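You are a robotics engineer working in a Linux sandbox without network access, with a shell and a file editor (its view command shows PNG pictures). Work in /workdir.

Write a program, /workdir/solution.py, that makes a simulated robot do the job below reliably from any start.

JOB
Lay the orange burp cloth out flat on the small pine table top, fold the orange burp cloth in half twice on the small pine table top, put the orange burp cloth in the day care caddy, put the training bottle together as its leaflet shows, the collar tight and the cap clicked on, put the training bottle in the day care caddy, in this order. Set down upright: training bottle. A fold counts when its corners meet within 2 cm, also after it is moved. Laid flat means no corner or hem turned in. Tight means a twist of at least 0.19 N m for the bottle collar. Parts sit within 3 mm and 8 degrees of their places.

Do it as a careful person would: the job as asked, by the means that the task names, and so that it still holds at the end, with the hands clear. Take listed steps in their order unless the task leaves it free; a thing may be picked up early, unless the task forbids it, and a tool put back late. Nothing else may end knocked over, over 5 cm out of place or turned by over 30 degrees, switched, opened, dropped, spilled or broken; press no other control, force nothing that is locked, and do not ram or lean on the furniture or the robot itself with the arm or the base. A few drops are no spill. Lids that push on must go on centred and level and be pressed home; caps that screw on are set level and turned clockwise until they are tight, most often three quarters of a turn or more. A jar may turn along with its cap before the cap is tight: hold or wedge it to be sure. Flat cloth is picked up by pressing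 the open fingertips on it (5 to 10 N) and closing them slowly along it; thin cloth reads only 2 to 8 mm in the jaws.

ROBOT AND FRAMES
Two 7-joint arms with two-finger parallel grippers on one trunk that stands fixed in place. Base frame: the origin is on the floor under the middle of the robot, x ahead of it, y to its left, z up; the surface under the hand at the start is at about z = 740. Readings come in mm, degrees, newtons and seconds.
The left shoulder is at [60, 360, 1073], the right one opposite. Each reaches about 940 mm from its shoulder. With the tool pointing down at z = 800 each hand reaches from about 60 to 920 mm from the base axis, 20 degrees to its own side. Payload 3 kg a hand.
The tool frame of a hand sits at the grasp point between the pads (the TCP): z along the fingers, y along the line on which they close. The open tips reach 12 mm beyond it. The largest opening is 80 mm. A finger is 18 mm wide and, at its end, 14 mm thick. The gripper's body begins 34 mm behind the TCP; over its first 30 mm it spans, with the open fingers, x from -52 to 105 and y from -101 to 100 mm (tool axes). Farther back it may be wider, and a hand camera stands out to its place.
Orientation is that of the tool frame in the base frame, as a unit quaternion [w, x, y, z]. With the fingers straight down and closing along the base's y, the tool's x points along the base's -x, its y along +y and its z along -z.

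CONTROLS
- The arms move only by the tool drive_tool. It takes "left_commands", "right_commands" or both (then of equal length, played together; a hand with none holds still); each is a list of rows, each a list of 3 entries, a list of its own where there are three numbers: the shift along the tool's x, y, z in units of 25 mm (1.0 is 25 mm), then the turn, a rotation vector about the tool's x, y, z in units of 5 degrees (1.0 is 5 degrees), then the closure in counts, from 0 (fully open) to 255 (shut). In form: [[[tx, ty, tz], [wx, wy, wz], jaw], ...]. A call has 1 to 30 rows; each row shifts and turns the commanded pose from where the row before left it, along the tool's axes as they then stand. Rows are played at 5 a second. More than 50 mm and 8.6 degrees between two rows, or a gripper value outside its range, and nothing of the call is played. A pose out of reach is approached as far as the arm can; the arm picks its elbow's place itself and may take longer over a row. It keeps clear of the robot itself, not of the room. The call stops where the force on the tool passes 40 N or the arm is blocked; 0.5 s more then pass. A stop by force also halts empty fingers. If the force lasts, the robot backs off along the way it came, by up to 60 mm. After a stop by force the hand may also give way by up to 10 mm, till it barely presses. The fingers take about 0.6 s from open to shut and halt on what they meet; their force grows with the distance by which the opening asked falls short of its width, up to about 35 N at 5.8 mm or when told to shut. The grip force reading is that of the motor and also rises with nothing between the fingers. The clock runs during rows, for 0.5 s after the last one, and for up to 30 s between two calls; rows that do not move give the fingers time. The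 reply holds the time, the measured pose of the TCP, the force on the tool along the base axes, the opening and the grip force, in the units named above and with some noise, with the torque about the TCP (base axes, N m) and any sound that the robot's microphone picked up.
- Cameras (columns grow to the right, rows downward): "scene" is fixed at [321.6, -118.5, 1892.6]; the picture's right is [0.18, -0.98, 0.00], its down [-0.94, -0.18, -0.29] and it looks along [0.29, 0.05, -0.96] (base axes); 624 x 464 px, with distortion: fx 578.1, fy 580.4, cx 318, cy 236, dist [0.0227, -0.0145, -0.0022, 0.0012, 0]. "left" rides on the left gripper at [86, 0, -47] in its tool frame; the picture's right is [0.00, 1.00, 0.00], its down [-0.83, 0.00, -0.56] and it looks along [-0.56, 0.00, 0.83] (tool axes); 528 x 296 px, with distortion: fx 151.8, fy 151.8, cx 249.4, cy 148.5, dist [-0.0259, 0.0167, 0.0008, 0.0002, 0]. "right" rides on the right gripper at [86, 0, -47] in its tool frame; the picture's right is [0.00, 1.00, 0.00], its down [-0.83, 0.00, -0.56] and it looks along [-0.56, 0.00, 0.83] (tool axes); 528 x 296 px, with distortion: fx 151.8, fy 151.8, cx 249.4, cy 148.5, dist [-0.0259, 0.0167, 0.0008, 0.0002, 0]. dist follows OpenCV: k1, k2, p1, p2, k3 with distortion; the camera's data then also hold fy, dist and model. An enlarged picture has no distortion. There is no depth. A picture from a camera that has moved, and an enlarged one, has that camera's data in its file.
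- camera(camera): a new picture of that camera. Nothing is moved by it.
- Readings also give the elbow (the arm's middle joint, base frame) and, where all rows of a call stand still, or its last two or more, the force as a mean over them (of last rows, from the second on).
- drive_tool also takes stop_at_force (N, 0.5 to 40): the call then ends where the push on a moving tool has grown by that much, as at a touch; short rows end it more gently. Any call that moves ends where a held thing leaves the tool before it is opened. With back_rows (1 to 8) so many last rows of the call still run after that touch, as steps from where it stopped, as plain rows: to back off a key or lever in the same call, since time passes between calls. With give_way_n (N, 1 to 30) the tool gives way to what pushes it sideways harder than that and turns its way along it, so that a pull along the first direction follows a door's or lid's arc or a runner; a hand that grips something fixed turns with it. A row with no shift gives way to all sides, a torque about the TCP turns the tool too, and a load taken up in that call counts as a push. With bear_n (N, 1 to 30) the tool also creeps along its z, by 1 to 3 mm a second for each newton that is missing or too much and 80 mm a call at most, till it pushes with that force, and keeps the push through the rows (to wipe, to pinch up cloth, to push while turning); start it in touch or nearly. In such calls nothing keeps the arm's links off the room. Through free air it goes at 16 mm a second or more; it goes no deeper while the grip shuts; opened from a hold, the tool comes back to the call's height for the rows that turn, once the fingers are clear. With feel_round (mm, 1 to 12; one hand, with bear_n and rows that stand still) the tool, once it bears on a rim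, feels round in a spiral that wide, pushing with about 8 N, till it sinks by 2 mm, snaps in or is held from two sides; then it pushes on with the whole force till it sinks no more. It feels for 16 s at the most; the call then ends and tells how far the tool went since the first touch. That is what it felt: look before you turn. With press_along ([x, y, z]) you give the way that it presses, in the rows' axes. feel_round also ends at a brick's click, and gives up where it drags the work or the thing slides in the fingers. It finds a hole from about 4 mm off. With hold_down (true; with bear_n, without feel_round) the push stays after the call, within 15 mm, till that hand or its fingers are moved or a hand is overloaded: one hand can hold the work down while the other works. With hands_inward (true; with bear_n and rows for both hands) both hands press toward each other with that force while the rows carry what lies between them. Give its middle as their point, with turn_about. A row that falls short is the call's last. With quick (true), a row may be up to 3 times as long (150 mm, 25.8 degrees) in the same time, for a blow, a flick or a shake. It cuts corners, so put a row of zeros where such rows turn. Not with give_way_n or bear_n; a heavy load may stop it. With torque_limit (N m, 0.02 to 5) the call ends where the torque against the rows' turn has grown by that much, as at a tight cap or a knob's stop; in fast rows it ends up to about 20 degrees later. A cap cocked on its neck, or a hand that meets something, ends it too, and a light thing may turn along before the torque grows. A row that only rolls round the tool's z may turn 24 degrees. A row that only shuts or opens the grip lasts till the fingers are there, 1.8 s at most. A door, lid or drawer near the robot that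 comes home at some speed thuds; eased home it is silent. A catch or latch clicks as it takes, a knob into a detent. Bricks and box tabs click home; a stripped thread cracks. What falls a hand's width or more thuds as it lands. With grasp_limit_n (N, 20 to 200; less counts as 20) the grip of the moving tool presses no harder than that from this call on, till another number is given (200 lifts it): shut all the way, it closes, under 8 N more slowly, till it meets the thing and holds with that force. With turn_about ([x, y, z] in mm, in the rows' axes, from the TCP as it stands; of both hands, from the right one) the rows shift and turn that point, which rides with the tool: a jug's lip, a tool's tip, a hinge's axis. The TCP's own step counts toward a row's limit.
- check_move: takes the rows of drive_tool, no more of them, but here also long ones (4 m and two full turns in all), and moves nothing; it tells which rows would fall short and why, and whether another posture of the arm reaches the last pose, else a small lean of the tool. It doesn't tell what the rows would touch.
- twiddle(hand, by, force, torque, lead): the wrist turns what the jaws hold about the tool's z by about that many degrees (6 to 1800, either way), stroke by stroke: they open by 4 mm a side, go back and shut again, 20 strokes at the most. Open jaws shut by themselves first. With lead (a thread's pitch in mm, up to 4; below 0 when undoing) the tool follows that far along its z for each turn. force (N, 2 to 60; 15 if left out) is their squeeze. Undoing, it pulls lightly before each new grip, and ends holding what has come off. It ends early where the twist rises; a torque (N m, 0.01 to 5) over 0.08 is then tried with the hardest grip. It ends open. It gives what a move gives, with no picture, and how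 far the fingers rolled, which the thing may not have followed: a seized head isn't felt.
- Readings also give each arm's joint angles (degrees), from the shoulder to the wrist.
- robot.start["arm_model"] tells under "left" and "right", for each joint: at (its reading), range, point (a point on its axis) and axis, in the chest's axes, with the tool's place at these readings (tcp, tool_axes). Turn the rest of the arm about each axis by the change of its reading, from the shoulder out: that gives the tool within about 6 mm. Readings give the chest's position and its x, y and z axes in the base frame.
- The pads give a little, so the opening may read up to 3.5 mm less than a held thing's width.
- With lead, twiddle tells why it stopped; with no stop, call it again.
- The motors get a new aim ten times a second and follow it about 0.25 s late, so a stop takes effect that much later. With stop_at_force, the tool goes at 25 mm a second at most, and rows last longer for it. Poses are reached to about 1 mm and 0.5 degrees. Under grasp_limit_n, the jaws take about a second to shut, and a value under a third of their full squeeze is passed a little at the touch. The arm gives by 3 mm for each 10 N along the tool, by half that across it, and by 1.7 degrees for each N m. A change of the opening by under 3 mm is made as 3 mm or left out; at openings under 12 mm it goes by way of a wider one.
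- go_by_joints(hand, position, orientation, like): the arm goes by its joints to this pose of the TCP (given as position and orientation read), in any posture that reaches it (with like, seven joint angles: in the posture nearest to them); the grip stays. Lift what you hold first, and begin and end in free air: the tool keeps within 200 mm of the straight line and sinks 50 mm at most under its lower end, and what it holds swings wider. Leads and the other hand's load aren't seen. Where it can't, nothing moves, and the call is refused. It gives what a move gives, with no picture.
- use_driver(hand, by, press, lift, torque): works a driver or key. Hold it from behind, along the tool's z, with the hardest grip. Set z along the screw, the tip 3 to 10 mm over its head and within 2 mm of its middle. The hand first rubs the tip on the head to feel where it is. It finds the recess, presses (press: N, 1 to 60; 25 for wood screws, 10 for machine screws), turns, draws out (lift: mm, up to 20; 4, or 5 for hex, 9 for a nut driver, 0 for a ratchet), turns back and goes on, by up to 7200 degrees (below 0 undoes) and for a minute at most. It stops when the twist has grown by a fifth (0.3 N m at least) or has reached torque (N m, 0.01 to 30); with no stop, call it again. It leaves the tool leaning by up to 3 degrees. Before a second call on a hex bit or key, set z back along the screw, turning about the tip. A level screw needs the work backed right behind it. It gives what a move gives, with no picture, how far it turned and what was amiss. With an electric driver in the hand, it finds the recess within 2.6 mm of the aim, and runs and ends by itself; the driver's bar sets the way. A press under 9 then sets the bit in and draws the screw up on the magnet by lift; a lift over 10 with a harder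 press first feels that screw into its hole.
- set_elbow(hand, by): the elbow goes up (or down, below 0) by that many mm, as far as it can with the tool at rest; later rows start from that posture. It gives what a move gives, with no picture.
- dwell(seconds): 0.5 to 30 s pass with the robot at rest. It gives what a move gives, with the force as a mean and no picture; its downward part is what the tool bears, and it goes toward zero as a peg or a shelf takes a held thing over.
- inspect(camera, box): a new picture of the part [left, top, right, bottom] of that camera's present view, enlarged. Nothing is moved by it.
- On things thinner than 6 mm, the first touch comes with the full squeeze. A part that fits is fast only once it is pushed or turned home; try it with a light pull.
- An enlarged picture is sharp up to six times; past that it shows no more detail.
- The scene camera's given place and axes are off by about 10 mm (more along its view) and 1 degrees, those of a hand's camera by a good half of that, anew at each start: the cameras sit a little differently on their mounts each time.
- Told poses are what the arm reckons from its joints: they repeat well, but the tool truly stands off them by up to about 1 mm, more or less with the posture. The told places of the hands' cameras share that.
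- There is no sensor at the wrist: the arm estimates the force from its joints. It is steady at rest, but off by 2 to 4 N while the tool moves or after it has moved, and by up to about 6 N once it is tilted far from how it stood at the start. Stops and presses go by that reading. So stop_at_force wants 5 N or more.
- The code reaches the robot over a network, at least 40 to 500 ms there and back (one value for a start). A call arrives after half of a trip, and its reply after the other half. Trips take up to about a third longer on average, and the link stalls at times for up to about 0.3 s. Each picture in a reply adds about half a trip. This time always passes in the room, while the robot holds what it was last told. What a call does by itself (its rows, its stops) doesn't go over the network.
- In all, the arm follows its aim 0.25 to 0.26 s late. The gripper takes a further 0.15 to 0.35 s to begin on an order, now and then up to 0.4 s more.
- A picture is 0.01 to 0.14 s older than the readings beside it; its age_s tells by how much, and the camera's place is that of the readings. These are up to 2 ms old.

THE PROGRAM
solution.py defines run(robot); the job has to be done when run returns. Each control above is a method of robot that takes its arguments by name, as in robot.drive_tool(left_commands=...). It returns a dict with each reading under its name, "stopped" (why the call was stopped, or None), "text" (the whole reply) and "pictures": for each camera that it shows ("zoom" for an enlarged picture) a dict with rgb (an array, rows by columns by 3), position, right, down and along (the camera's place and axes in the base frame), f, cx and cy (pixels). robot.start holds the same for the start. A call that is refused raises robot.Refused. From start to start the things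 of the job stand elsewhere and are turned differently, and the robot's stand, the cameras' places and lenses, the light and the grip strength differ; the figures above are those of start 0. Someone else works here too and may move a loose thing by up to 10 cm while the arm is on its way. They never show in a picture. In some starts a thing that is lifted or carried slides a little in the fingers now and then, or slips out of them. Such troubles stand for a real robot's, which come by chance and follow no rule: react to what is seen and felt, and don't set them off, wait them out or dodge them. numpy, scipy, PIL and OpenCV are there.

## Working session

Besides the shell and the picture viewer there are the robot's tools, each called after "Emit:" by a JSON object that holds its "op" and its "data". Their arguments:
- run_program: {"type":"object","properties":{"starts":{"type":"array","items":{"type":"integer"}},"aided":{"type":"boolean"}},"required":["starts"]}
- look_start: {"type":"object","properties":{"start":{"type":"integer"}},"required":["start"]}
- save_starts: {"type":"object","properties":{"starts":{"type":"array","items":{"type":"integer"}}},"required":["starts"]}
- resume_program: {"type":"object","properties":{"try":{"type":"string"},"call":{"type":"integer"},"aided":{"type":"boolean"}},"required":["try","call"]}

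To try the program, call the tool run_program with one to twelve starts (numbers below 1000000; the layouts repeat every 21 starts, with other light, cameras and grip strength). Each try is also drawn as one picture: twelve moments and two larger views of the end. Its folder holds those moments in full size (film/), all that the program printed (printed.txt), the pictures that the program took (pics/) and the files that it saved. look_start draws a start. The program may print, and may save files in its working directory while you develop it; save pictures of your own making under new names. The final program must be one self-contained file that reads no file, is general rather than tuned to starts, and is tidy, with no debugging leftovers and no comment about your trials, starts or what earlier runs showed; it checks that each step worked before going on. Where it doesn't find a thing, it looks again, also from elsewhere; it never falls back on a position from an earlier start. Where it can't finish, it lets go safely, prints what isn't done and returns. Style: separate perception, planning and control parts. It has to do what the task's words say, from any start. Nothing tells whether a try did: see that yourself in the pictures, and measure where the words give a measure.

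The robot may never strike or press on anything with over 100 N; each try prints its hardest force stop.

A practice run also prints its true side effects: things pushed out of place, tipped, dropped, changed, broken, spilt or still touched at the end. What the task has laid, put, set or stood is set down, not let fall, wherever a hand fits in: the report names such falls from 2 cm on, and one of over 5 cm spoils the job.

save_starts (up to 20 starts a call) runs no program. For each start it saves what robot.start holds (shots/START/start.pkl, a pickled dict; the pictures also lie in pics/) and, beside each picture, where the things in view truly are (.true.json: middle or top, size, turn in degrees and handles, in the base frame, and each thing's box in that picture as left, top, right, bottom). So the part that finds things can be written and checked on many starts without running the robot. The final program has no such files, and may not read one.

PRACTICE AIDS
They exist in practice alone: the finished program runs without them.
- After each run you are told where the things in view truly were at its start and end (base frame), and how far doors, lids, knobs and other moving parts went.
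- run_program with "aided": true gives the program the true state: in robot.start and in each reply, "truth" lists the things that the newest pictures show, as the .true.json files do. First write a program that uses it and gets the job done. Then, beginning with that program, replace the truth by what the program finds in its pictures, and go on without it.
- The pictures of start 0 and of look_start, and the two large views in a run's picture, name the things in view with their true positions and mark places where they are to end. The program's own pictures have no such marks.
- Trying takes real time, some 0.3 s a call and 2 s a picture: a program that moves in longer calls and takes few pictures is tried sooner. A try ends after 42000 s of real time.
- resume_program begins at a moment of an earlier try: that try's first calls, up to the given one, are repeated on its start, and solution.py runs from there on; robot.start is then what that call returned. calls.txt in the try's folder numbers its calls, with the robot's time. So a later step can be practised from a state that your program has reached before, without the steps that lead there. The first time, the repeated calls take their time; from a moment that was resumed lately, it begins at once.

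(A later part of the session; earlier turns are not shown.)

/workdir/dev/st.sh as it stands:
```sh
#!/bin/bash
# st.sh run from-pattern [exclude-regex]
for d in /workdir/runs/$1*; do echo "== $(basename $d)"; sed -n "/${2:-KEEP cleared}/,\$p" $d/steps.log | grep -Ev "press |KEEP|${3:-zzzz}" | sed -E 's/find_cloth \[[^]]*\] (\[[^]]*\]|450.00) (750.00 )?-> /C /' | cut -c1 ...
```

Emit:
{"op": "run_program", "data": {"starts": [232,236,226,249,237,240,241,243,244,245], "aided": true}}

```text
start 232: the program ran to its end; ended at 544 s after 368 calls; force stops 0; side effects: none; picture: runs/117_start232/film.png
truly, at the start (base frame, mm): orange burp cloth middle [664.0, -87.0, 751.0], its own corners [[559.0, -175.0, 741.0], [785.0, -267.0, 745.0], [772.0, 3.0, 741.0], [542.0, 93.0, 742.0]], 60% lying open; small pine table top top [760.0, -82.0, 740.0], turned 90.0 degrees; day caddy top [620.0, -395.0, 744.0], turned -90.0 degrees; training bottle middle [644.0, 123.0, 789.0], turned -90.0 degrees; name band middle [821.0, 211.0, 749.0], turned -139.0 degrees; handle ring middle [440.0, 296.0, 757.0], turned -94.0 degrees; air vent middle [556.0, 187.0, 751.0], turned -126.0 degrees; bottle nipple middle [464.0, 176.0, 758.0], turned -54.0 degrees; bottle collar middle [561.0, 299.0, 752.0], turned -146.0 degrees; travel cap middle [712.0, 297.0, 761.0], turned -85.0 degrees; chocolate chip blondie middle [660.0, 483.0, 754.0], turned -93.0 degrees; lemon bar middle [550.0, 483.0, 754.0], turned -89.0 degrees; day care caddy middle [620.0, -395.0, 770.0], turned -90.0 degrees; small baking sheet middle [605.0, 520.0, 746.0], turned -90.0 degrees; raspberry bar middle [660.0, 558.0, 754.0], turned -91.0 degrees; fudge brownie middle [550.0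, 558.0, 754.0], turned -87.0 degrees
truly, at the end (base frame, mm): orange burp cloth middle [634.0, -394.0, 747.0], its own corners [[545.0, -330.0, 745.0], [544.0, -333.0, 745.0], [551.0, -332.0, 749.0], [535.0, -331.0, 747.0]], 27% lying open; small pine table top top [760.0, -82.0, 740.0], turned 90.0 degrees; day caddy top [620.0, -395.0, 744.0], turned -90.0 degrees; training bottle middle [807.0, 193.0, 807.0], turned -63.0 degrees; name band middle [816.0, 203.0, 749.0], turned -134.0 degrees; handle ring middle [440.0, 296.0, 757.0], turned -94.0 degrees; air vent middle [556.0, 187.0, 751.0], turned -126.0 degrees; bottle nipple middle [464.0, 176.0, 758.0], turned -54.0 degrees; bottle collar middle [561.0, 299.0, 752.0], turned -146.0 degrees; travel cap middle [712.0, 297.0, 761.0], turned -85.0 degrees; day care caddy middle [620.0, -395.0, 770.0], turned -90.0 degrees; lemon bar middle [550.0, 483.0, 754.0], turned -89.0 degrees; fudge brownie middle [550.0, 558.0, 754.0], turned -87.0 degrees; small baking sheet middle [605.0, 520.0, 746.0], turned -90.0 degrees; chocolate chip blondie middle [660.0, 483.0, 754.0], turned -93.0 degrees
Stopped: the bottle could not be gripped.
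Not done: put the bottle together; put the bottle in the caddy.

start 236: the program ran to its end; ended at 562 s after 364 calls; force stops 0; side effects: none; picture: runs/117_start236/film.png
truly, at the start (base frame, mm): orange burp cloth middle [485.0, -97.0, 751.0], its own corners [[389.0, -194.0, 741.0], [624.0, -265.0, 746.0], [583.0, 4.0, 741.0], [345.0, 69.0, 742.0]], 61% lying open; small pine table top top [610.0, -82.0, 740.0], turned 90.0 degrees; day caddy top [470.0, -395.0, 744.0], turned -90.0 degrees; training bottle middle [489.0, 293.0, 789.0], turned 127.0 degrees; name band middle [617.0, 69.0, 749.0], turned -101.0 degrees; handle ring middle [346.0, 198.0, 757.0], turned -93.0 degrees; air vent middle [348.0, 321.0, 751.0], turned 83.0 degrees; bottle nipple middle [476.0, 174.0, 758.0], turned 34.0 degrees; bottle collar middle [698.0, 290.0, 752.0], turned -43.0 degrees; travel cap middle [695.0, 205.0, 761.0], turned -86.0 degrees; day care caddy middle [470.0, -395.0, 770.0], turned -90.0 degrees; bottle leaflet middle [849.0, 17.0, 873.0], turned -88.0 degrees; chocolate chip blondie middle [510.0, 483.0, 754.0], turned -93.0 degrees; lemon bar middle [400.0, 483.0, 754.0], turned -89.0 degrees; small baking sheet middle [455.0, 520.0, 746.0], turned -90.0 degrees; raspberry bar middle [510.0, 558.0, 754.0], turned -91.0 degrees
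truly, at the end (base frame, mm): orange burp cloth middle [492.0, -392.0, 747.0], its own corners [[399.0, -333.0, 745.0], [399.0, -336.0, 745.0], [396.0, -340.0, 747.0], [394.0, -331.0, 746.0]], 27% lying open; small pine table top top [610.0, -82.0, 740.0], turned 90.0 degrees; day caddy top [470.0, -395.0, 744.0], turned -90.0 degrees; training bottle middle [456.0, 2.0, 789.0], turned 123.0 degrees; name band middle [455.0, 2.0, 754.0], turned -65.0 degrees; handle ring middle [455.0, 2.0, 835.0], turned -86.0 degrees; air vent middle [348.0, 321.0, 751.0], turned 83.0 degrees; bottle nipple middle [476.0, 174.0, 758.0], turned 34.0 degrees; bottle collar middle [698.0, 290.0, 752.0], turned -43.0 degrees; travel cap middle [695.0, 205.0, 761.0], turned -86.0 degrees; lemon bar middle [400.0, 483.0, 754.0], turned -89.0 degrees; day care caddy middle [470.0, -395.0, 770.0], turned -90.0 degrees; chocolate chip blondie middle [510.0, 483.0, 754.0], turned -93.0 degrees; small baking sheet middle [455.0, 520.0, 746.0], turned -90.0 degrees; fudge brownie middle [400.0, 558.0, 754.0], turned -87.0 degrees; raspberry bar middle [510.0, 558.0, 754.0], turned -91.0 degrees
Stopped: a hand did not get where it was sent (out of reach).
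Not done: put the bottle together; put the bottle in the caddy.

start 226: the program ran to its end; ended at 973 s after 535 calls; force stops 0; side effects: none; picture: runs/117_start226/film.png
truly, at the start (base frame, mm): orange burp cloth middle [563.0, -112.0, 751.0], its own corners [[468.0, -212.0, 741.0], [704.0, -277.0, 746.0], [660.0, -10.0, 741.0], [422.0, 53.0, 742.0]], 60% lying open; small pine table top top [710.0, -82.0, 740.0], turned 90.0 degrees; day caddy top [570.0, -395.0, 744.0], turned -90.0 degrees; training bottle middle [642.0, 142.0, 789.0], turned -60.0 degrees; name band middle [778.0, 101.0, 749.0], turned 35.0 degrees; handle ring middle [475.0, 240.0, 757.0], turned 166.0 degrees; air vent middle [464.0, 346.0, 751.0], turned 78.0 degrees; bottle nipple middle [476.0, 145.0, 758.0], turned 165.0 degrees; bottle collar middle [590.0, 269.0, 752.0], turned 18.0 degrees; travel cap middle [753.0, 310.0, 761.0], turned 30.0 degrees; day care caddy middle [570.0, -395.0, 770.0], turned -90.0 degrees; lemon bar middle [500.0, 483.0, 754.0], turned -89.0 degrees; chocolate chip blondie middle [610.0, 483.0, 754.0], turned -93.0 degrees; bottle leaflet middle [947.0, -118.0, 873.0], turned -87.0 degrees
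truly, at the end (base frame, mm): orange burp cloth middle [581.0, -394.0, 747.0], its own corners [[491.0, -331.0, 745.0], [489.0, -334.0, 745.0], [493.0, -338.0, 748.0], [482.0, -335.0, 746.0]], 27% lying open; small pine table top top [710.0, -82.0, 740.0], turned 90.0 degrees; day caddy top [570.0, -395.0, 744.0], turned -90.0 degrees; training bottle middle [446.0, -395.0, 793.0], turned -159.0 degrees; name band middle [447.0, -396.0, 758.0], turned -127.0 degrees; handle ring middle [445.0, -395.0, 839.0], turned 3.0 degrees; bottle nipple middle [446.0, -395.0, 863.0], turned 65.0 degrees; bottle collar middle [446.0, -395.0, 842.0], turned -112.0 degrees; travel cap middle [446.0, -395.0, 869.0], turned -23.0 degrees; day care caddy middle [570.0, -395.0, 770.0], turned -90.0 degrees; lemon bar middle [500.0, 483.0, 754.0], turned -89.0 degrees; fudge brownie middle [500.0, 558.0, 754.0], turned -87.0 degrees; small baking sheet middle [555.0, 520.0, 746.0], turned -90.0 degrees; chocolate chip blondie middle [610.0, 483.0, 754.0], turned -93.0 degrees; raspberry bar middle [610.0, 558.0, 754.0], turned -91.0 degrees
truly, parts that move: brown pizza box inner wall turns from 90 (shut) to 0 (open) degrees: -0 at the start, -0 to -0 on the way, -0 at the end; brown pizza box wall top turns from 90 (shut) to 0 (open) degrees: -0 at the start, -0 to -0 on the way, -0 at the end; brown pizza box front wall turns from 90 (shut) to 0 (open) degrees: -0 at the start, -0 to -0 on the way, -0 at the end; brown pizza box right front ear turns from 90 (shut) to 0 (open) degrees: -0 at the start, -0 to -0 on the way, -0 at the end
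The job is done.

start 249: the program ran to its end; ended at 874 s after 599 calls; force stops 0; side effects: none; picture: runs/117_start249/film.png
truly, at the start (base frame, mm): orange burp cloth middle [413.0, -73.0, 751.0], its own corners [[318.0, -172.0, 741.0], [556.0, -235.0, 745.0], [509.0, 31.0, 741.0], [269.0, 91.0, 742.0]], 60% lying open; small pine table top top [610.0, -83.0, 740.0], turned 90.0 degrees; day caddy top [470.0, -395.0, 744.0], turned -90.0 degrees; training bottle middle [541.0, 211.0, 789.0], turned -7.0 degrees; name band middle [765.0, 264.0, 749.0], turned -86.0 degrees; handle ring middle [308.0, 289.0, 757.0], turned 73.0 degrees; air vent middle [415.0, 146.0, 751.0], turned 150.0 degrees; bottle nipple middle [642.0, 163.0, 758.0], turned -101.0 degrees; bottle collar middle [315.0, 158.0, 752.0], turned -32.0 degrees; travel cap middle [793.0, 166.0, 761.0], turned 102.0 degrees; bottle leaflet middle [794.0, -157.0, 873.0], turned -96.0 degrees; day care caddy middle [470.0, -395.0, 770.0], turned -90.0 degrees; chocolate chip blondie middle [510.0, 483.0, 754.0], turned -93.0 degrees; lemon bar middle [400.0, 483.0, 754.0], turned -89.0 degrees; small baking sheet middle [455.0, 520.0, 746.0], turned -90.0 degrees
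truly, at the end (base frame, mm): orange burp cloth middle [472.0, -399.0, 746.0], its own corners [[381.0, -335.0, 745.0], [382.0, -333.0, 745.0], [386.0, -339.0, 748.0], [385.0, -332.0, 747.0]], 26% lying open; small pine table top top [610.0, -83.0, 740.0], turned 90.0 degrees; day caddy top [470.0, -395.0, 744.0], turned -90.0 degrees; training bottle middle [457.0, 1.0, 789.0], turned -12.0 degrees; name band middle [457.0, 1.0, 754.0], turned -90.0 degrees; handle ring middle [457.0, 1.0, 835.0], turned 89.0 degrees; air vent middle [457.0, 1.0, 839.0], turned 149.0 degrees; bottle nipple middle [592.0, 162.0, 752.0], turned -118.0 degrees; bottle collar middle [427.0, 339.0, 752.0], turned 13.0 degrees; travel cap middle [793.0, 166.0, 761.0], turned 102.0 degrees; lemon bar middle [400.0, 483.0, 754.0], turned -89.0 degrees; day care caddy middle [470.0, -395.0, 770.0], turned -90.0 degrees; chocolate chip blondie middle [510.0, 483.0, 754.0], turned -93.0 degrees; small baking sheet middle [455.0, 520.0, 746.0], turned -90.0 degrees; fudge brownie middle [400.0, 558.0, 754.0], turned -87.0 degrees; bottle leaflet middle [794.0, -157.0, 873.0], turned -96.0 degrees
truly, parts that move: brown pizza box inner wall turns from 90 (shut) to 0 (open) degrees: -0 at the start, -0 to -0 on the way, -0 at the end
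Stopped: the nipple could not be pinned down.
Not done: put the bottle together; put the bottle in the caddy.

start 237: the program ran to its end; ended at 1113 s after 650 calls; force stops 0; side effects: none; picture: runs/117_start237/film.png
truly, at the start (base frame, mm): orange burp cloth middle [548.0, -111.0, 751.0], its own corners [[453.0, -210.0, 741.0], [689.0, -277.0, 746.0], [645.0, -9.0, 741.0], [406.0, 54.0, 742.0]], 60% lying open; small pine table top top [710.0, -82.0, 740.0], turned 90.0 degrees; day caddy top [570.0, -395.0, 744.0], turned -90.0 degrees; training bottle middle [638.0, 298.0, 789.0], turned 152.0 degrees; name band middle [759.0, 211.0, 749.0], turned 62.0 degrees; handle ring middle [455.0, 172.0, 757.0], turned 56.0 degrees; air vent middle [477.0, 317.0, 751.0], turned 66.0 degrees; bottle nipple middle [637.0, 177.0, 758.0], turned 46.0 degrees; bottle collar middle [741.0, 377.0, 752.0], turned 99.0 degrees; travel cap middle [741.0, 84.0, 761.0], turned -97.0 degrees; day care caddy middle [570.0, -395.0, 770.0], turned -90.0 degrees; lemon bar middle [500.0, 483.0, 754.0], turned -89.0 degrees; chocolate chip blondie middle [610.0, 483.0, 754.0], turned -93.0 degrees; small baking sheet middle [555.0, 520.0, 746.0], turned -90.0 degrees; fudge brownie middle [500.0, 558.0, 754.0], turned -87.0 degrees; raspberry bar middle [610.0, 558.0, 754.0], turned -91.0 degrees
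truly, at the end (base frame, mm): orange burp cloth middle [584.0, -395.0, 747.0], its own corners [[496.0, -329.0, 746.0], [497.0, -329.0, 745.0], [502.0, -333.0, 749.0], [487.0, -331.0, 745.0]], 28% lying open; small pine table top top [710.0, -82.0, 740.0], turned 90.0 degrees; day caddy top [570.0, -395.0, 744.0], turned -90.0 degrees; training bottle middle [445.0, -396.0, 793.0], turned 64.0 degrees; name band middle [445.0, -396.0, 758.0], turned -60.0 degrees; handle ring middle [445.0, -396.0, 839.0], turned 0.0 degrees; bottle nipple middle [444.0, -396.0, 863.0], turned -48.0 degrees; bottle collar middle [445.0, -396.0, 842.0], turned -12.0 degrees; travel cap middle [445.0, -396.0, 870.0], turned -145.0 degrees; day care caddy middle [570.0, -395.0, 770.0], turned -90.0 degrees; lemon bar middle [500.0, 483.0, 754.0], turned -89.0 degrees; fudge brownie middle [500.0, 558.0, 754.0], turned -87.0 degrees; small baking sheet middle [555.0, 520.0, 746.0], turned -90.0 degrees; chocolate chip blondie middle [610.0, 483.0, 754.0], turned -93.0 degrees; raspberry bar middle [610.0, 558.0, 754.0], turned -91.0 degrees
truly, parts that move: brown pizza box front wall turns from 90 (shut) to 0 (open) degrees: -0 at the start, -0 to -0 on the way, -0 at the end
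The job is done.

start 240: the program ran to its end; ended at 864 s after 601 calls; force stops 0; side effects: none; picture: runs/117_start240/film.png
truly, at the start (base frame, mm): orange burp cloth middle [661.0, -59.0, 751.0], its own corners [[574.0, -165.0, 741.0], [816.0, -212.0, 746.0], [749.0, 51.0, 741.0], [506.0, 93.0, 742.0]], 60% lying open; small pine table top top [760.0, -33.0, 740.0], turned 90.0 degrees; day caddy top [620.0, -345.0, 744.0], turned -90.0 degrees; training bottle middle [651.0, 219.0, 789.0], turned -147.0 degrees; name band middle [780.0, 233.0, 749.0], turned 75.0 degrees; handle ring middle [484.0, 297.0, 757.0], turned 98.0 degrees; air vent middle [543.0, 183.0, 751.0], turned 139.0 degrees; bottle nipple middle [569.0, 342.0, 758.0], turned -83.0 degrees; bottle collar middle [667.0, 343.0, 752.0], turned -113.0 degrees; travel cap middle [862.0, 368.0, 761.0], turned 97.0 degrees; day care caddy middle [620.0, -345.0, 770.0], turned -90.0 degrees; lemon bar middle [550.0, 532.0, 754.0], turned -89.0 degrees
truly, at the end (base frame, mm): orange burp cloth middle [636.0, -344.0, 746.0], its own corners [[538.0, -282.0, 745.0], [536.0, -284.0, 745.0], [549.0, -294.0, 748.0], [544.0, -290.0, 746.0]], 28% lying open; small pine table top top [760.0, -33.0, 740.0], turned 90.0 degrees; day caddy top [620.0, -345.0, 744.0], turned -90.0 degrees; training bottle middle [494.0, -348.0, 793.0], turned 103.0 degrees; name band middle [495.0, -348.0, 758.0], turned -30.0 degrees; handle ring middle [495.0, -348.0, 839.0], turned 0.0 degrees; air vent middle [494.0, -348.0, 843.0], turned 14.0 degrees; bottle collar middle [494.0, -348.0, 842.0], turned 106.0 degrees; travel cap middle [494.0, -348.0, 870.0], turned -69.0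 degrees; day care caddy middle [620.0, -345.0, 770.0], turned -90.0 degrees; lemon bar middle [550.0, 532.0, 754.0], turned -89.0 degrees; fudge brownie middle [550.0, 608.0, 754.0], turned -87.0 degrees; small baking sheet middle [605.0, 570.0, 746.0], turned -90.0 degrees
The job is done.

start 241: the program ran to its end; ended at 959 s after 542 calls; force stops 0; side effects: none; picture: runs/117_start241/film.png
truly, at the start (base frame, mm): orange burp cloth middle [418.0, -59.0, 751.0], its own corners [[327.0, -161.0, 741.0], [565.0, -220.0, 746.0], [512.0, 46.0, 741.0], [271.0, 100.0, 742.0]], 60% lying open; small pine table top top [610.0, -83.0, 740.0], turned 90.0 degrees; day caddy top [470.0, -395.0, 744.0], turned -90.0 degrees; training bottle middle [430.0, 146.0, 789.0], turned 98.0 degrees; name band middle [563.0, 223.0, 749.0], turned 32.0 degrees; handle ring middle [331.0, 217.0, 757.0], turned 99.0 degrees; air vent middle [554.0, 313.0, 751.0], turned 22.0 degrees; bottle nipple middle [655.0, 73.0, 758.0], turned 28.0 degrees; bottle collar middle [428.0, 264.0, 752.0], turned -31.0 degrees; travel cap middle [800.0, 190.0, 761.0], turned 80.0 degrees; day care caddy middle [470.0, -395.0, 770.0], turned -90.0 degrees; bottle leaflet middle [827.0, -102.0, 873.0], turned -87.0 degrees; chocolate chip blondie middle [510.0, 483.0, 754.0], turned -93.0 degrees
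truly, at the end (base frame, mm): orange burp cloth middle [481.0, -392.0, 747.0], its own corners [[391.0, -330.0, 745.0], [390.0, -332.0, 745.0], [391.0, -338.0, 747.0], [385.0, -331.0, 745.0]], 26% lying open; small pine table top top [610.0, -83.0, 740.0], turned 90.0 degrees; day caddy top [470.0, -395.0, 744.0], turned -90.0 degrees; training bottle middle [346.0, -396.0, 793.0], turned -21.0 degrees; name band middle [346.0, -396.0, 758.0], turned -57.0 degrees; handle ring middle [346.0, -396.0, 839.0], turned -5.0 degrees; bottle collar middle [346.0, -396.0, 842.0], turned -174.0 degrees; travel cap middle [346.0, -396.0, 869.0], turned 4.0 degrees; lemon bar middle [400.0, 483.0, 754.0], turned -89.0 degrees; day care caddy middle [470.0, -395.0, 770.0], turned -90.0 degrees; chocolate chip blondie middle [510.0, 483.0, 754.0], turned -93.0 degrees; small baking sheet middle [455.0, 520.0, 746.0], turned -90.0 degrees; fudge brownie middle [400.0, 558.0, 754.0], turned -87.0 degrees; raspberry bar middle [510.0, 558.0, 754.0], turned -91.0 degrees; bottle leaflet middle [827.0, -102.0, 873.0], turned -87.0 degrees
truly, parts that move: brown pizza box inner wall turns from 90 (shut) to 0 (open) degrees: -0 at the start, -0 to -0 on the way, -0 at the end
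The job is done.

start 243: the program ran to its end; ended at 992 s after 603 calls; force stops 0; side effects: none; picture: runs/117_start243/film.png
truly, at the start (base frame, mm): orange burp cloth middle [585.0, -121.0, 751.0], its own corners [[493.0, -222.0, 741.0], [731.0, -282.0, 746.0], [679.0, -16.0, 741.0], [439.0, 41.0, 742.0]], 61% lying open; small pine table top top [710.0, -132.0, 740.0], turned 90.0 degrees; day caddy top [570.0, -445.0, 744.0], turned -90.0 degrees; training bottle middle [559.0, 125.0, 789.0], turned -122.0 degrees; name band middle [785.0, 65.0, 749.0], turned -173.0 degrees; handle ring middle [436.0, 135.0, 757.0], turned 164.0 degrees; air vent middle [631.0, 283.0, 751.0], turned -68.0 degrees; bottle nipple middle [504.0, 237.0, 758.0], turned 50.0 degrees; bottle collar middle [869.0, 213.0, 752.0], turned -157.0 degrees; travel cap middle [679.0, 85.0, 761.0], turned 44.0 degrees; day care caddy middle [570.0, -445.0, 770.0], turned -90.0 degrees
truly, at the end (base frame, mm): orange burp cloth middle [585.0, -445.0, 746.0], its own corners [[489.0, -383.0, 746.0], [488.0, -383.0, 745.0], [499.0, -390.0, 748.0], [497.0, -381.0, 748.0]], 27% lying open; small pine table top top [710.0, -132.0, 740.0], turned 90.0 degrees; day caddy top [570.0, -445.0, 744.0], turned -90.0 degrees; training bottle middle [445.0, -446.0, 793.0], turned 151.0 degrees; name band middle [444.0, -446.0, 758.0], turned 47.0 degrees; handle ring middle [445.0, -446.0, 839.0], turned 1.0 degrees; bottle collar middle [445.0, -446.0, 842.0], turned 47.0 degrees; travel cap middle [445.0, -446.0, 870.0], turned 1.0 degrees; lemon bar middle [500.0, 433.0, 754.0], turned -89.0 degrees; day care caddy middle [570.0, -445.0, 770.0], turned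 -90.0 degrees; fudge brownie middle [500.0, 508.0, 754.0], turned -87.0 degrees; small baking sheet middle [555.0, 470.0, 746.0], turned -90.0 degrees; chocolate chip blondie middle [610.0, 433.0, 754.0], turned -93.0 degrees; raspberry bar middle [610.0, 508.0, 754.0], turned -91.0 degrees
The job is done.

start 244: the program ran to its end; ended at 928 s after 576 calls; force stops 0; side effects: none; picture: runs/117_start244/film.png
truly, at the start (base frame, mm): orange burp cloth middle [556.0, -44.0, 751.0], its own corners [[452.0, -134.0, 744.0], [684.0, -219.0, 746.0], [661.0, 51.0, 741.0], [428.0, 133.0, 742.0]], 60% lying open; small pine table top top [710.0, -33.0, 740.0], turned 90.0 degrees; day caddy top [570.0, -345.0, 744.0], turned -90.0 degrees; training bottle middle [569.0, 264.0, 789.0], turned -131.0 degrees; name band middle [652.0, 155.0, 749.0], turned -127.0 degrees; handle ring middle [458.0, 305.0, 757.0], turned -78.0 degrees; air vent middle [766.0, 267.0, 751.0], turned -74.0 degrees; bottle nipple middle [493.0, 175.0, 758.0], turned -95.0 degrees; bottle collar middle [600.0, 368.0, 752.0], turned 12.0 degrees; travel cap middle [763.0, 344.0, 761.0], turned -23.0 degrees; day care caddy middle [570.0, -345.0, 770.0], turned -90.0 degrees; bottle leaflet middle [940.0, 51.0, 873.0], turned -94.0 degrees; lemon bar middle [500.0, 532.0, 754.0], turned -89.0 degrees
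truly, at the end (base frame, mm): orange burp cloth middle [582.0, -345.0, 747.0], its own corners [[490.0, -284.0, 745.0], [490.0, -287.0, 745.0], [495.0, -285.0, 748.0], [485.0, -283.0, 748.0]], 27% lying open; small pine table top top [710.0, -33.0, 740.0], turned 90.0 degrees; day caddy top [570.0, -345.0, 744.0], turned -90.0 degrees; training bottle middle [445.0, -348.0, 793.0], turned 129.0 degrees; name band middle [445.0, -348.0, 758.0], turned 19.0 degrees; handle ring middle [445.0, -348.0, 839.0], turned 179.0 degrees; bottle nipple middle [445.0, -348.0, 863.0], turned 173.0 degrees; bottle collar middle [445.0, -348.0, 842.0], turned 105.0 degrees; travel cap middle [445.0, -348.0, 870.0], turned -78.0 degrees; day care caddy middle [570.0, -345.0, 770.0], turned -90.0 degrees; lemon bar middle [500.0, 532.0, 754.0], turned -89.0 degrees; fudge brownie middle [500.0, 608.0, 754.0], turned -87.0 degrees; chocolate chip blondie middle [610.0, 532.0, 754.0], turned -93.0 degrees; small baking sheet middle [555.0, 570.0, 746.0], turned -90.0 degrees
The job is done.

start 245: the program ran to its end; ended at 913 s after 556 calls; force stops 0; side effects: none; picture: runs/117_start245/film.png
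truly, at the start (base frame, mm): orange burp cloth middle [629.0, -56.0, 751.0], its own corners [[536.0, -158.0, 741.0], [773.0, -219.0, 746.0], [724.0, 47.0, 741.0], [485.0, 107.0, 742.0]], 61% lying open; small pine table top top [710.0, -83.0, 740.0], turned 90.0 degrees; day caddy top [570.0, -395.0, 744.0], turned -90.0 degrees; training bottle middle [846.0, 275.0, 789.0], turned 49.0 degrees; name band middle [564.0, 142.0, 749.0], turned 95.0 degrees; handle ring middle [457.0, 260.0, 757.0], turned -81.0 degrees; air vent middle [543.0, 219.0, 751.0], turned -109.0 degrees; bottle nipple middle [411.0, 132.0, 758.0], turned -76.0 degrees; bottle collar middle [728.0, 118.0, 752.0], turned 86.0 degrees; travel cap middle [735.0, 285.0, 761.0], turned 0.0 degrees; lemon bar middle [500.0, 483.0, 754.0], turned -89.0 degrees; day care caddy middle [570.0, -395.0, 770.0], turned -90.0 degrees; chocolate chip blondie middle [610.0, 483.0, 754.0], turned -93.0 degrees; small baking sheet middle [555.0, 520.0, 746.0], turned -90.0 degrees; fudge brownie middle [500.0, 558.0, 754.0], turned -87.0 degrees; raspberry bar middle [610.0, 558.0, 754.0], turned -91.0 degrees
truly, at the end (base frame, mm): orange burp cloth middle [587.0, -392.0, 746.0], its own corners [[489.0, -330.0, 746.0], [490.0, -331.0, 745.0], [501.0, -338.0, 748.0], [496.0, -329.0, 747.0]], 27% lying open; small pine table top top [710.0, -83.0, 740.0], turned 90.0 degrees; day caddy top [570.0, -395.0, 744.0], turned -90.0 degrees; training bottle middle [445.0, -397.0, 793.0], turned -41.0 degrees; name band middle [445.0, -397.0, 758.0], turned 3.0 degrees; handle ring middle [445.0, -398.0, 839.0], turned 176.0 degrees; bottle collar middle [445.0, -397.0, 842.0], turned -51.0 degrees;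 travel cap middle [445.0, -397.0, 869.0], turned -55.0 degrees; day care caddy middle [570.0, -395.0, 770.0], turned -90.0 degrees; lemon bar middle [500.0, 483.0, 754.0], turned -89.0 degrees; fudge brownie middle [500.0, 558.0, 754.0], turned -87.0 degrees; small baking sheet middle [555.0, 520.0, 746.0], turned -90.0 degrees; chocolate chip blondie middle [610.0, 483.0, 754.0], turned -93.0 degrees; raspberry bar middle [610.0, 558.0, 754.0], turned -91.0 degrees; bottle leaflet middle [894.0, -146.0, 873.0], turned -92.0 degrees
truly, parts that move: brown pizza box inner wall turns from 90 (shut) to 0 (open) degrees: -0 at the start, -0 to -0 on the way, -0 at the end
The job is done.
```

```bash
cd /workdir; dev/st.sh 117_start232 "find_leaflet" "find_handles|find_cloth|C |hem|front|pinch|can_f|halves" | cut -c1-190 | tail -42; tail -6 runs/117_start236/steps.log | cut -c1-200; grep "out of reach" runs/117_start236/calls.log | cut -c1-420 | head -4
```

```text
35 hover_over left bottle (0 7 -7 14 -14 20 -20 27 34) -> [644.3 123.4 832.  -87.    0.   -0. ]
39 take left bottle -> [644.3 123.4 832.  -87.    0.   -0. ]
39 plan_parking bottle -> [813.5 320.4]
39 plan_low_carry left [644.  123.3 846.2 -87.6   0.1   0.2] [813.5 320.4 846.  -88.    0.    0. ] [[[  -9.  -35.  -12.]  [   9.   35.   12.]] [[ -11.  -55.  -34.]  [  11.   55.  -12.]] [[ -
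47 set_down bottle [813.5 320.4] 0.00 173.03 -> None
48 find_upright ((bottle 740.00)) [793.5 300.4] [834.5 341.4] -> ([814.  320.4] 0.79) (err [ 0.  -0.6] tz 740.00 tilt 0)
48 shift bottle -> None
51 clear_cloth_zone -> None
148 lay_flat -> None
183 fold_once -> None
223 turn_to_edge 90.00 14.00 -> 11.90
229 scoop 399.26 -123.35 -> [ 406.8 -123.3  745. ]
239 fold_again -> None
244 find_caddy Box[759.3 -82.1][720. 935.]0.0 -> Box[ 616.4 -398.1][340. 210.]-0.4
267 turn_to_edge 180.00 19.50 -> 21.40
273 scoop 399.33 -98.60 -> [406.8 -98.6 745. ]
286 pack -> None
292 find_upright ((bottle 740.00)) [794.  300.4] [835.  341.4] -> ([813.8 320.7] 0.79) (err [-0.2 -0.3] tz 740.00 tilt 0)
292 hover_over left bottle (0 7 -7 14 -14 20 -20 27 34) -> [813.8 320.7 832.  -88.    0.   -0. ]
300 find_upright ((bottle 740.00)) [793.8 300.7] [834.8 341.7] -> ([838.5 323.4] 0.04) (err [-45.5  67.4] tz 740.00 tilt 0)
307 find_upright ((bottle 740.00)) [ 399.3 -299.6] [1059.3  395.4] -> ([885.6 254.7] 0.73) (err [ 1.6 -1.3] tz 740.00 tilt 0)
311 find_upright ((bottle 740.00)) [865.6 234.7] [906.6 275.7] -> ([884.1 257.2] 0.80) (err [0.1 1.2] tz 740.00 tilt 0)
311 hover_over left bottle (0 7 -7 14 -14 20 -20 27 34) -> [884.1 257.2 834.1 -12.3 -13.7   3. ]
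315 take left bottle -> [884.1 257.2 834.1 -12.3 -13.7   3. ]
315 plan_bench -> [504.3   0.4]
315 plan_low_carry left [883.7 257.4 848.  -12.  -13.5   3. ] [504.3   0.4 848.1 -14.  -13.6   3.4] [[[  -9.   -34.5  -12. ]  [   9.    34.5   12. ]] [[ -11.   -54.5  -34. ]  [  11.    54.5 
317 ! set_down bottle [504.3   0.4] -14.00 98.27 something slipped out of a hand
327 find_upright ((bottle 740.00)) [ 399.3 -299.6] [1059.3  395.4] -> ([818.6 188.4] 0.28) (err [11.6 -4.6] tz 758.00 tilt 0)
333 find_upright ((bottle 740.00)) [ 399.3 -299.6] [1059.3  395.4] -> ([809.1 186.9] 0.47) (err [ 2.1 -6.1] tz 758.00 tilt 0)
333 find_dropped left bottle -> None
337 find_upright ((bottle 740.00)) [789.1 166.9] [830.1 207.9] -> ([803.1 178.9] 0.31) (err [ -3.9 -14.1] tz 758.00 tilt 0)
340 find_upright ((bottle 740.00)) [783.1 158.9] [824.1 199.9] -> ([804.1 179.7] 0.31) (err [ -2.9 -13.3] tz 758.00 tilt 0)
340 hover_over left bottle (0 7 -7 14 -14 20 -20 27 34) -> [804.1 179.7 832.  -98.7  -0.   -0. ]
348 find_upright ((bottle 740.00)) [784.1 159.7] [825.1 200.7] -> ([804.8 179.4] 0.31) (err [ -2.2 -13.6] tz 758.00 tilt 0)
348 hover_over left bottle (0 7 -7 14 -14 20 -20 27 34) -> [804.8 179.4 832.  -98.6  -0.   -0. ]
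356 find_upright ((bottle 740.00)) [784.8 159.4] [825.8 200.4] -> ([804.6 179.4] 0.32) (err [ -2.4 -13.6] tz 758.00 tilt 0)
356 hover_over left bottle (0 7 -7 14 -14 20 -20 27 34) -> [804.6 179.4 832.  -98.6  -0.   -0. ]
362 ! take left bottle the bottle could not be gripped
362 ! shift bottle the bottle could not be gripped
362 ! assemble the bottle could not be gripped
362 > let_go
368 let_go -> None
353 hover_over left air vent (0) -> [348.6 320.6 767.  -92.5  -0.   -0. ]
356 ! take left air vent (0) a hand did not get where it was sent (out of reach)
356 ! fit air vent a hand did not get where it was sent (out of reach)
356 ! assemble a hand did not get where it was sent (out of reach)
356 > let_go
364 let_go -> None
354 550.0 drive_tool  l[4] [349.7, 321.2, 810.3] F[-1.8, -0.8, 0.0] Tz-0.01 w41.8 g0.1 E[142, 367, 1388] ['left hand out of reach, approached as far as the arm can: row 3 (row 3: joint 4 at its end (1 is at the shoulder); short by 10.0 m', "left joints allow a turn about the tool's z of: [30.0, -190.0]"]
355 550.9 drive_tool  l[2] [348.6, 320.3, 808.5] F[-0.6, 0.2, 0.0] Tz-0.06 w41.8 g0.0 E[144, 363, 1389] ['left hand out of reach, approached as far as the arm can: row 1 (row 1: joint 4 at its end (1 is at the shoulder); short by 14.0 m', "left joints allow a turn about the tool's z of: [10.0, -190.0]"]
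356 552.2 drive_tool  l[2] [348.9, 321.3, 806.8] F[-1.0, -0.3, -0.3] Tz-0.11 w41.8 g0.3 E[146, 369, 1387] ['left hand out of reach, approached as far as the arm can: row 1 (row 1: joint 4 at its end (1 is at the shoulder); short by 14.0 m', "left joints allow a turn about the tool's z of: [0.0, -190.0]"]
# ! take left air vent (0) a hand did not get where it was sent (out of reach)
```

```bash
cd /workdir; dev/st.sh 117_start249 "fit air vent" "find_handles" | cut -c1-190 | head -60; dev/st.sh 117_start249 "find_leaflet" "find_handles" | sed -n '/KEEP cleared/q;p' | grep -i nipple | cut -c1-200
```

```text
== 117_start249
462 fit air vent -> None
465 find_upright ((nipple 740.00)) [622.2 141.9] [663.2 182.9] -> ([642.  162.7] 0.79) (err [-0.  -0.3] tz 740.00 tilt 0)
465 hover_over left nipple (0) -> [642.  162.7 775.5 -83.8   0.   -0. ]
470 take left nipple (0) -> [642.  162.7 775.5 -83.8   0.   -0. ]
470 plan_low_carry left [641.8 162.  789.9 -83.7   0.1  -0.1] [456.8   0.4 907.5 -87.2   0.    0. ] [[[  -9.   -19.2  -12. ]  [   9.    19.2   12. ]] [[ -11.   -39.2  -34. ]  [  11.    39.2 
471 ! bring_over_bottle nipple -87.18 something slipped out of a hand
481 find_upright ((nipple 740.00)) [ 250.8 -300.3] [910.8 394.7] -> ([586.1 144.9] 0.27) (err [ 9.1 -5.1] tz 722.00 tilt 116)
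487 find_upright ((nipple 740.00)) [ 250.8 -300.3] [910.8 394.7] -> ([582.3 141.4] 0.39) (err [ 5.3 -8.6] tz 722.00 tilt 116)
487 find_dropped left nipple -> None
491 find_upright ((name band 744.00) (handle ring 818.00)) [436.8 -19.6] [477.8  21.4] -> ([456.6  -0.3] 0.45) (err [-0.4 -1.3] tz 745.00 tilt 0)
491 look_from_above -87.18 ->
494 find_upright ((nipple 740.00)) [562.3 121.4] [603.3 162.4] -> ([590.1 142.2] 0.43) (err [13.1 -7.8] tz 722.00 tilt 116)
494 hover_over left nipple (0) -> [590.1 142.2 775.5 -87.7   0.   -0. ]
502 find_upright ((nipple 740.00)) [570.1 122.2] [611.1 163.2] -> ([592.6 149.9] 0.29) (err [  0.6 -12.1] tz 720.00 tilt 116)
509 find_upright ((nipple 740.00)) [ 250.8 -300.3] [910.8 394.7] -> ([603.6 151.7] 0.24) (err [ 11.6 -10.3] tz 720.00 tilt 116)
515 find_upright ((nipple 740.00)) [ 250.8 -300.3] [910.8 394.7] -> ([601.1 147.7] 0.28) (err [  9.1 -14.3] tz 720.00 tilt 116)
521 find_upright ((nipple 740.00)) [ 250.8 -300.3] [910.8 394.7] -> ([606.8 160.4] 0.34) (err [14.8 -1.6] tz 720.00 tilt 116)
525 find_upright ((nipple 740.00)) [586.8 140.4] [627.8 181.4] -> ([593.6 150.2] 0.30) (err [  1.6 -11.8] tz 720.00 tilt 116)
532 find_upright ((nipple 740.00)) [ 250.8 -300.3] [910.8 394.7] -> ([603.8 151.9] 0.25) (err [ 11.8 -10.1] tz 720.00 tilt 116)
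538 find_upright ((nipple 740.00)) [ 250.8 -300.3] [910.8 394.7] -> ([601.6 147.2] 0.29) (err [  9.6 -14.8] tz 720.00 tilt 116)
544 find_upright ((nipple 740.00)) [ 250.8 -300.3] [910.8 394.7] -> ([606.8 160.7] 0.35) (err [14.8 -1.3] tz 720.00 tilt 116)
548 find_upright ((nipple 740.00)) [586.8 140.7] [627.8 181.7] -> ([592.6 150.7] 0.30) (err [  0.6 -11.3] tz 720.00 tilt 116)
555 find_upright ((nipple 740.00)) [ 250.8 -300.3] [910.8 394.7] -> ([593.8 153.9] 0.22) (err [ 1.8 -8.1] tz 720.00 tilt 116)
561 find_upright ((nipple 740.00)) [ 250.8 -300.3] [910.8 394.7] -> ([590.6 151.4] 0.28) (err [ -1.4 -10.6] tz 720.00 tilt 116)
567 find_upright ((nipple 740.00)) [ 250.8 -300.3] [910.8 394.7] -> ([607.8 160.2] 0.35) (err [15.8 -1.8] tz 720.00 tilt 116)
571 find_upright ((nipple 740.00)) [587.8 140.2] [628.8 181.2] -> ([592.1 150.9] 0.31) (err [  0.1 -11.1] tz 720.00 tilt 116)
574 find_upright ((nipple 740.00)) [572.1 130.9] [613.1 171.9] -> ([592.3 150.9] 0.28) (err [  0.3 -11.1] tz 720.00 tilt 116)
581 find_upright ((nipple 740.00)) [ 250.8 -300.3] [910.8 394.7] -> ([603.8 151.7] 0.23) (err [ 11.8 -10.3] tz 720.00 tilt 116)
587 find_upright ((nipple 740.00)) [ 250.8 -300.3] [910.8 394.7] -> ([592.8 153.9] 0.30) (err [ 0.8 -8.1] tz 720.00 tilt 116)
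593 find_upright ((nipple 740.00)) [ 250.8 -300.3] [910.8 394.7] -> ([607.1 160.7] 0.32) (err [15.1 -1.3] tz 720.00 tilt 116)
593 ! hover_over left nipple (0) the nipple could not be pinned down
593 ! take left nipple (0) the nipple could not be pinned down
593 ! fit nipple the nipple could not be pinned down
593 ! assemble the nipple could not be pinned down
593 > let_go
599 let_go -> None
31 find_upright ((nipple 740.00)) [ 251.2 -300.3] [911.2 394.7] -> ([642.2 161.9] 0.63) (err [ 0.2 -1.1] tz 740.00 tilt 0)
465 find_upright ((nipple 740.00)) [622.2 141.9] [663.2 182.9] -> ([642.  162.7] 0.79) (err [-0.  -0.3] tz 740.00 tilt 0)
465 hover_over left nipple (0) -> [642.  162.7 775.5 -83.8   0.   -0. ]
470 take left nipple (0) -> [642.  162.7 775.5 -83.8   0.   -0. ]
471 ! bring_over_bottle nipple -87.18 something slipped out of a hand
481 find_upright ((nipple 740.00)) [ 250.8 -300.3] [910.8 394.7] -> ([586.1 144.9] 0.27) (err [ 9.1 -5.1] tz 722.00 tilt 116)
487 find_upright ((nipple 740.00)) [ 250.8 -300.3] [910.8 394.7] -> ([582.3 141.4] 0.39) (err [ 5.3 -8.6] tz 722.00 tilt 116)
487 find_dropped left nipple -> None
494 find_upright ((nipple 740.00)) [562.3 121.4] [603.3 162.4] -> ([590.1 142.2] 0.43) (err [13.1 -7.8] tz 722.00 tilt 116)
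494 hover_over left nipple (0) -> [590.1 142.2 775.5 -87.7   0.   -0. ]
502 find_upright ((nipple 740.00)) [570.1 122.2] [611.1 163.2] -> ([592.6 149.9] 0.29) (err [  0.6 -12.1] tz 720.00 tilt 116)
509 find_upright ((nipple 740.00)) [ 250.8 -300.3] [910.8 394.7] -> ([603.6 151.7] 0.24) (err [ 11.6 -10.3] tz 720.00 tilt 116)
515 find_upright ((nipple 740.00)) [ 250.8 -300.3] [910.8 394.7] -> ([601.1 147.7] 0.28) (err [  9.1 -14.3] tz 720.00 tilt 116)
521 find_upright ((nipple 740.00)) [ 250.8 -300.3] [910.8 394.7] -> ([606.8 160.4] 0.34) (err [14.8 -1.6] tz 720.00 tilt 116)
525 find_upright ((nipple 740.00)) [586.8 140.4] [627.8 181.4] -> ([593.6 150.2] 0.30) (err [  1.6 -11.8] tz 720.00 tilt 116)
532 find_upright ((nipple 740.00)) [ 250.8 -300.3] [910.8 394.7] -> ([603.8 151.9] 0.25) (err [ 11.8 -10.1] tz 720.00 tilt 116)
538 find_upright ((nipple 740.00)) [ 250.8 -300.3] [910.8 394.7] -> ([601.6 147.2] 0.29) (err [  9.6 -14.8] tz 720.00 tilt 116)
544 find_upright ((nipple 740.00)) [ 250.8 -300.3] [910.8 394.7] -> ([606.8 160.7] 0.35) (err [14.8 -1.3] tz 720.00 tilt 116)
548 find_upright ((nipple 740.00)) [586.8 140.7] [627.8 181.7] -> ([592.6 150.7] 0.30) (err [  0.6 -11.3] tz 720.00 tilt 116)
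555 find_upright ((nipple 740.00)) [ 250.8 -300.3] [910.8 394.7] -> ([593.8 153.9] 0.22) (err [ 1.8 -8.1] tz 720.00 tilt 116)
561 find_upright ((nipple 740.00)) [ 250.8 -300.3] [910.8 394.7] -> ([590.6 151.4] 0.28) (err [ -1.4 -10.6] tz 720.00 tilt 116)
567 find_upright ((nipple 740.00)) [ 250.8 -300.3] [910.8 394.7] -> ([607.8 160.2] 0.35) (err [15.8 -1.8] tz 720.00 tilt 116)
571 find_upright ((nipple 740.00)) [587.8 140.2] [628.8 181.2] -> ([592.1 150.9] 0.31) (err [  0.1 -11.1] tz 720.00 tilt 116)
574 find_upright ((nipple 740.00)) [572.1 130.9] [613.1 171.9] -> ([592.3 150.9] 0.28) (err [  0.3 -11.1] tz 720.00 tilt 116)
581 find_upright ((nipple 740.00)) [ 250.8 -300.3] [910.8 394.7] -> ([603.8 151.7] 0.23) (err [ 11.8 -10.3] tz 720.00 tilt 116)
587 find_upright ((nipple 740.00)) [ 250.8 -300.3] [910.8 394.7] -> ([592.8 153.9] 0.30) (err [ 0.8 -8.1] tz 720.00 tilt 116)
593 find_upright ((nipple 740.00)) [ 250.8 -300.3] [910.8 394.7] -> ([607.1 160.7] 0.32) (err [15.1 -1.3] tz 720.00 tilt 116)
593 ! hover_over left nipple (0) the nipple could not be pinned down
593 ! take left nipple (0) the nipple could not be pinned down
593 ! fit nipple the nipple could not be pinned down
593 ! assemble the nipple could not be pinned down
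```

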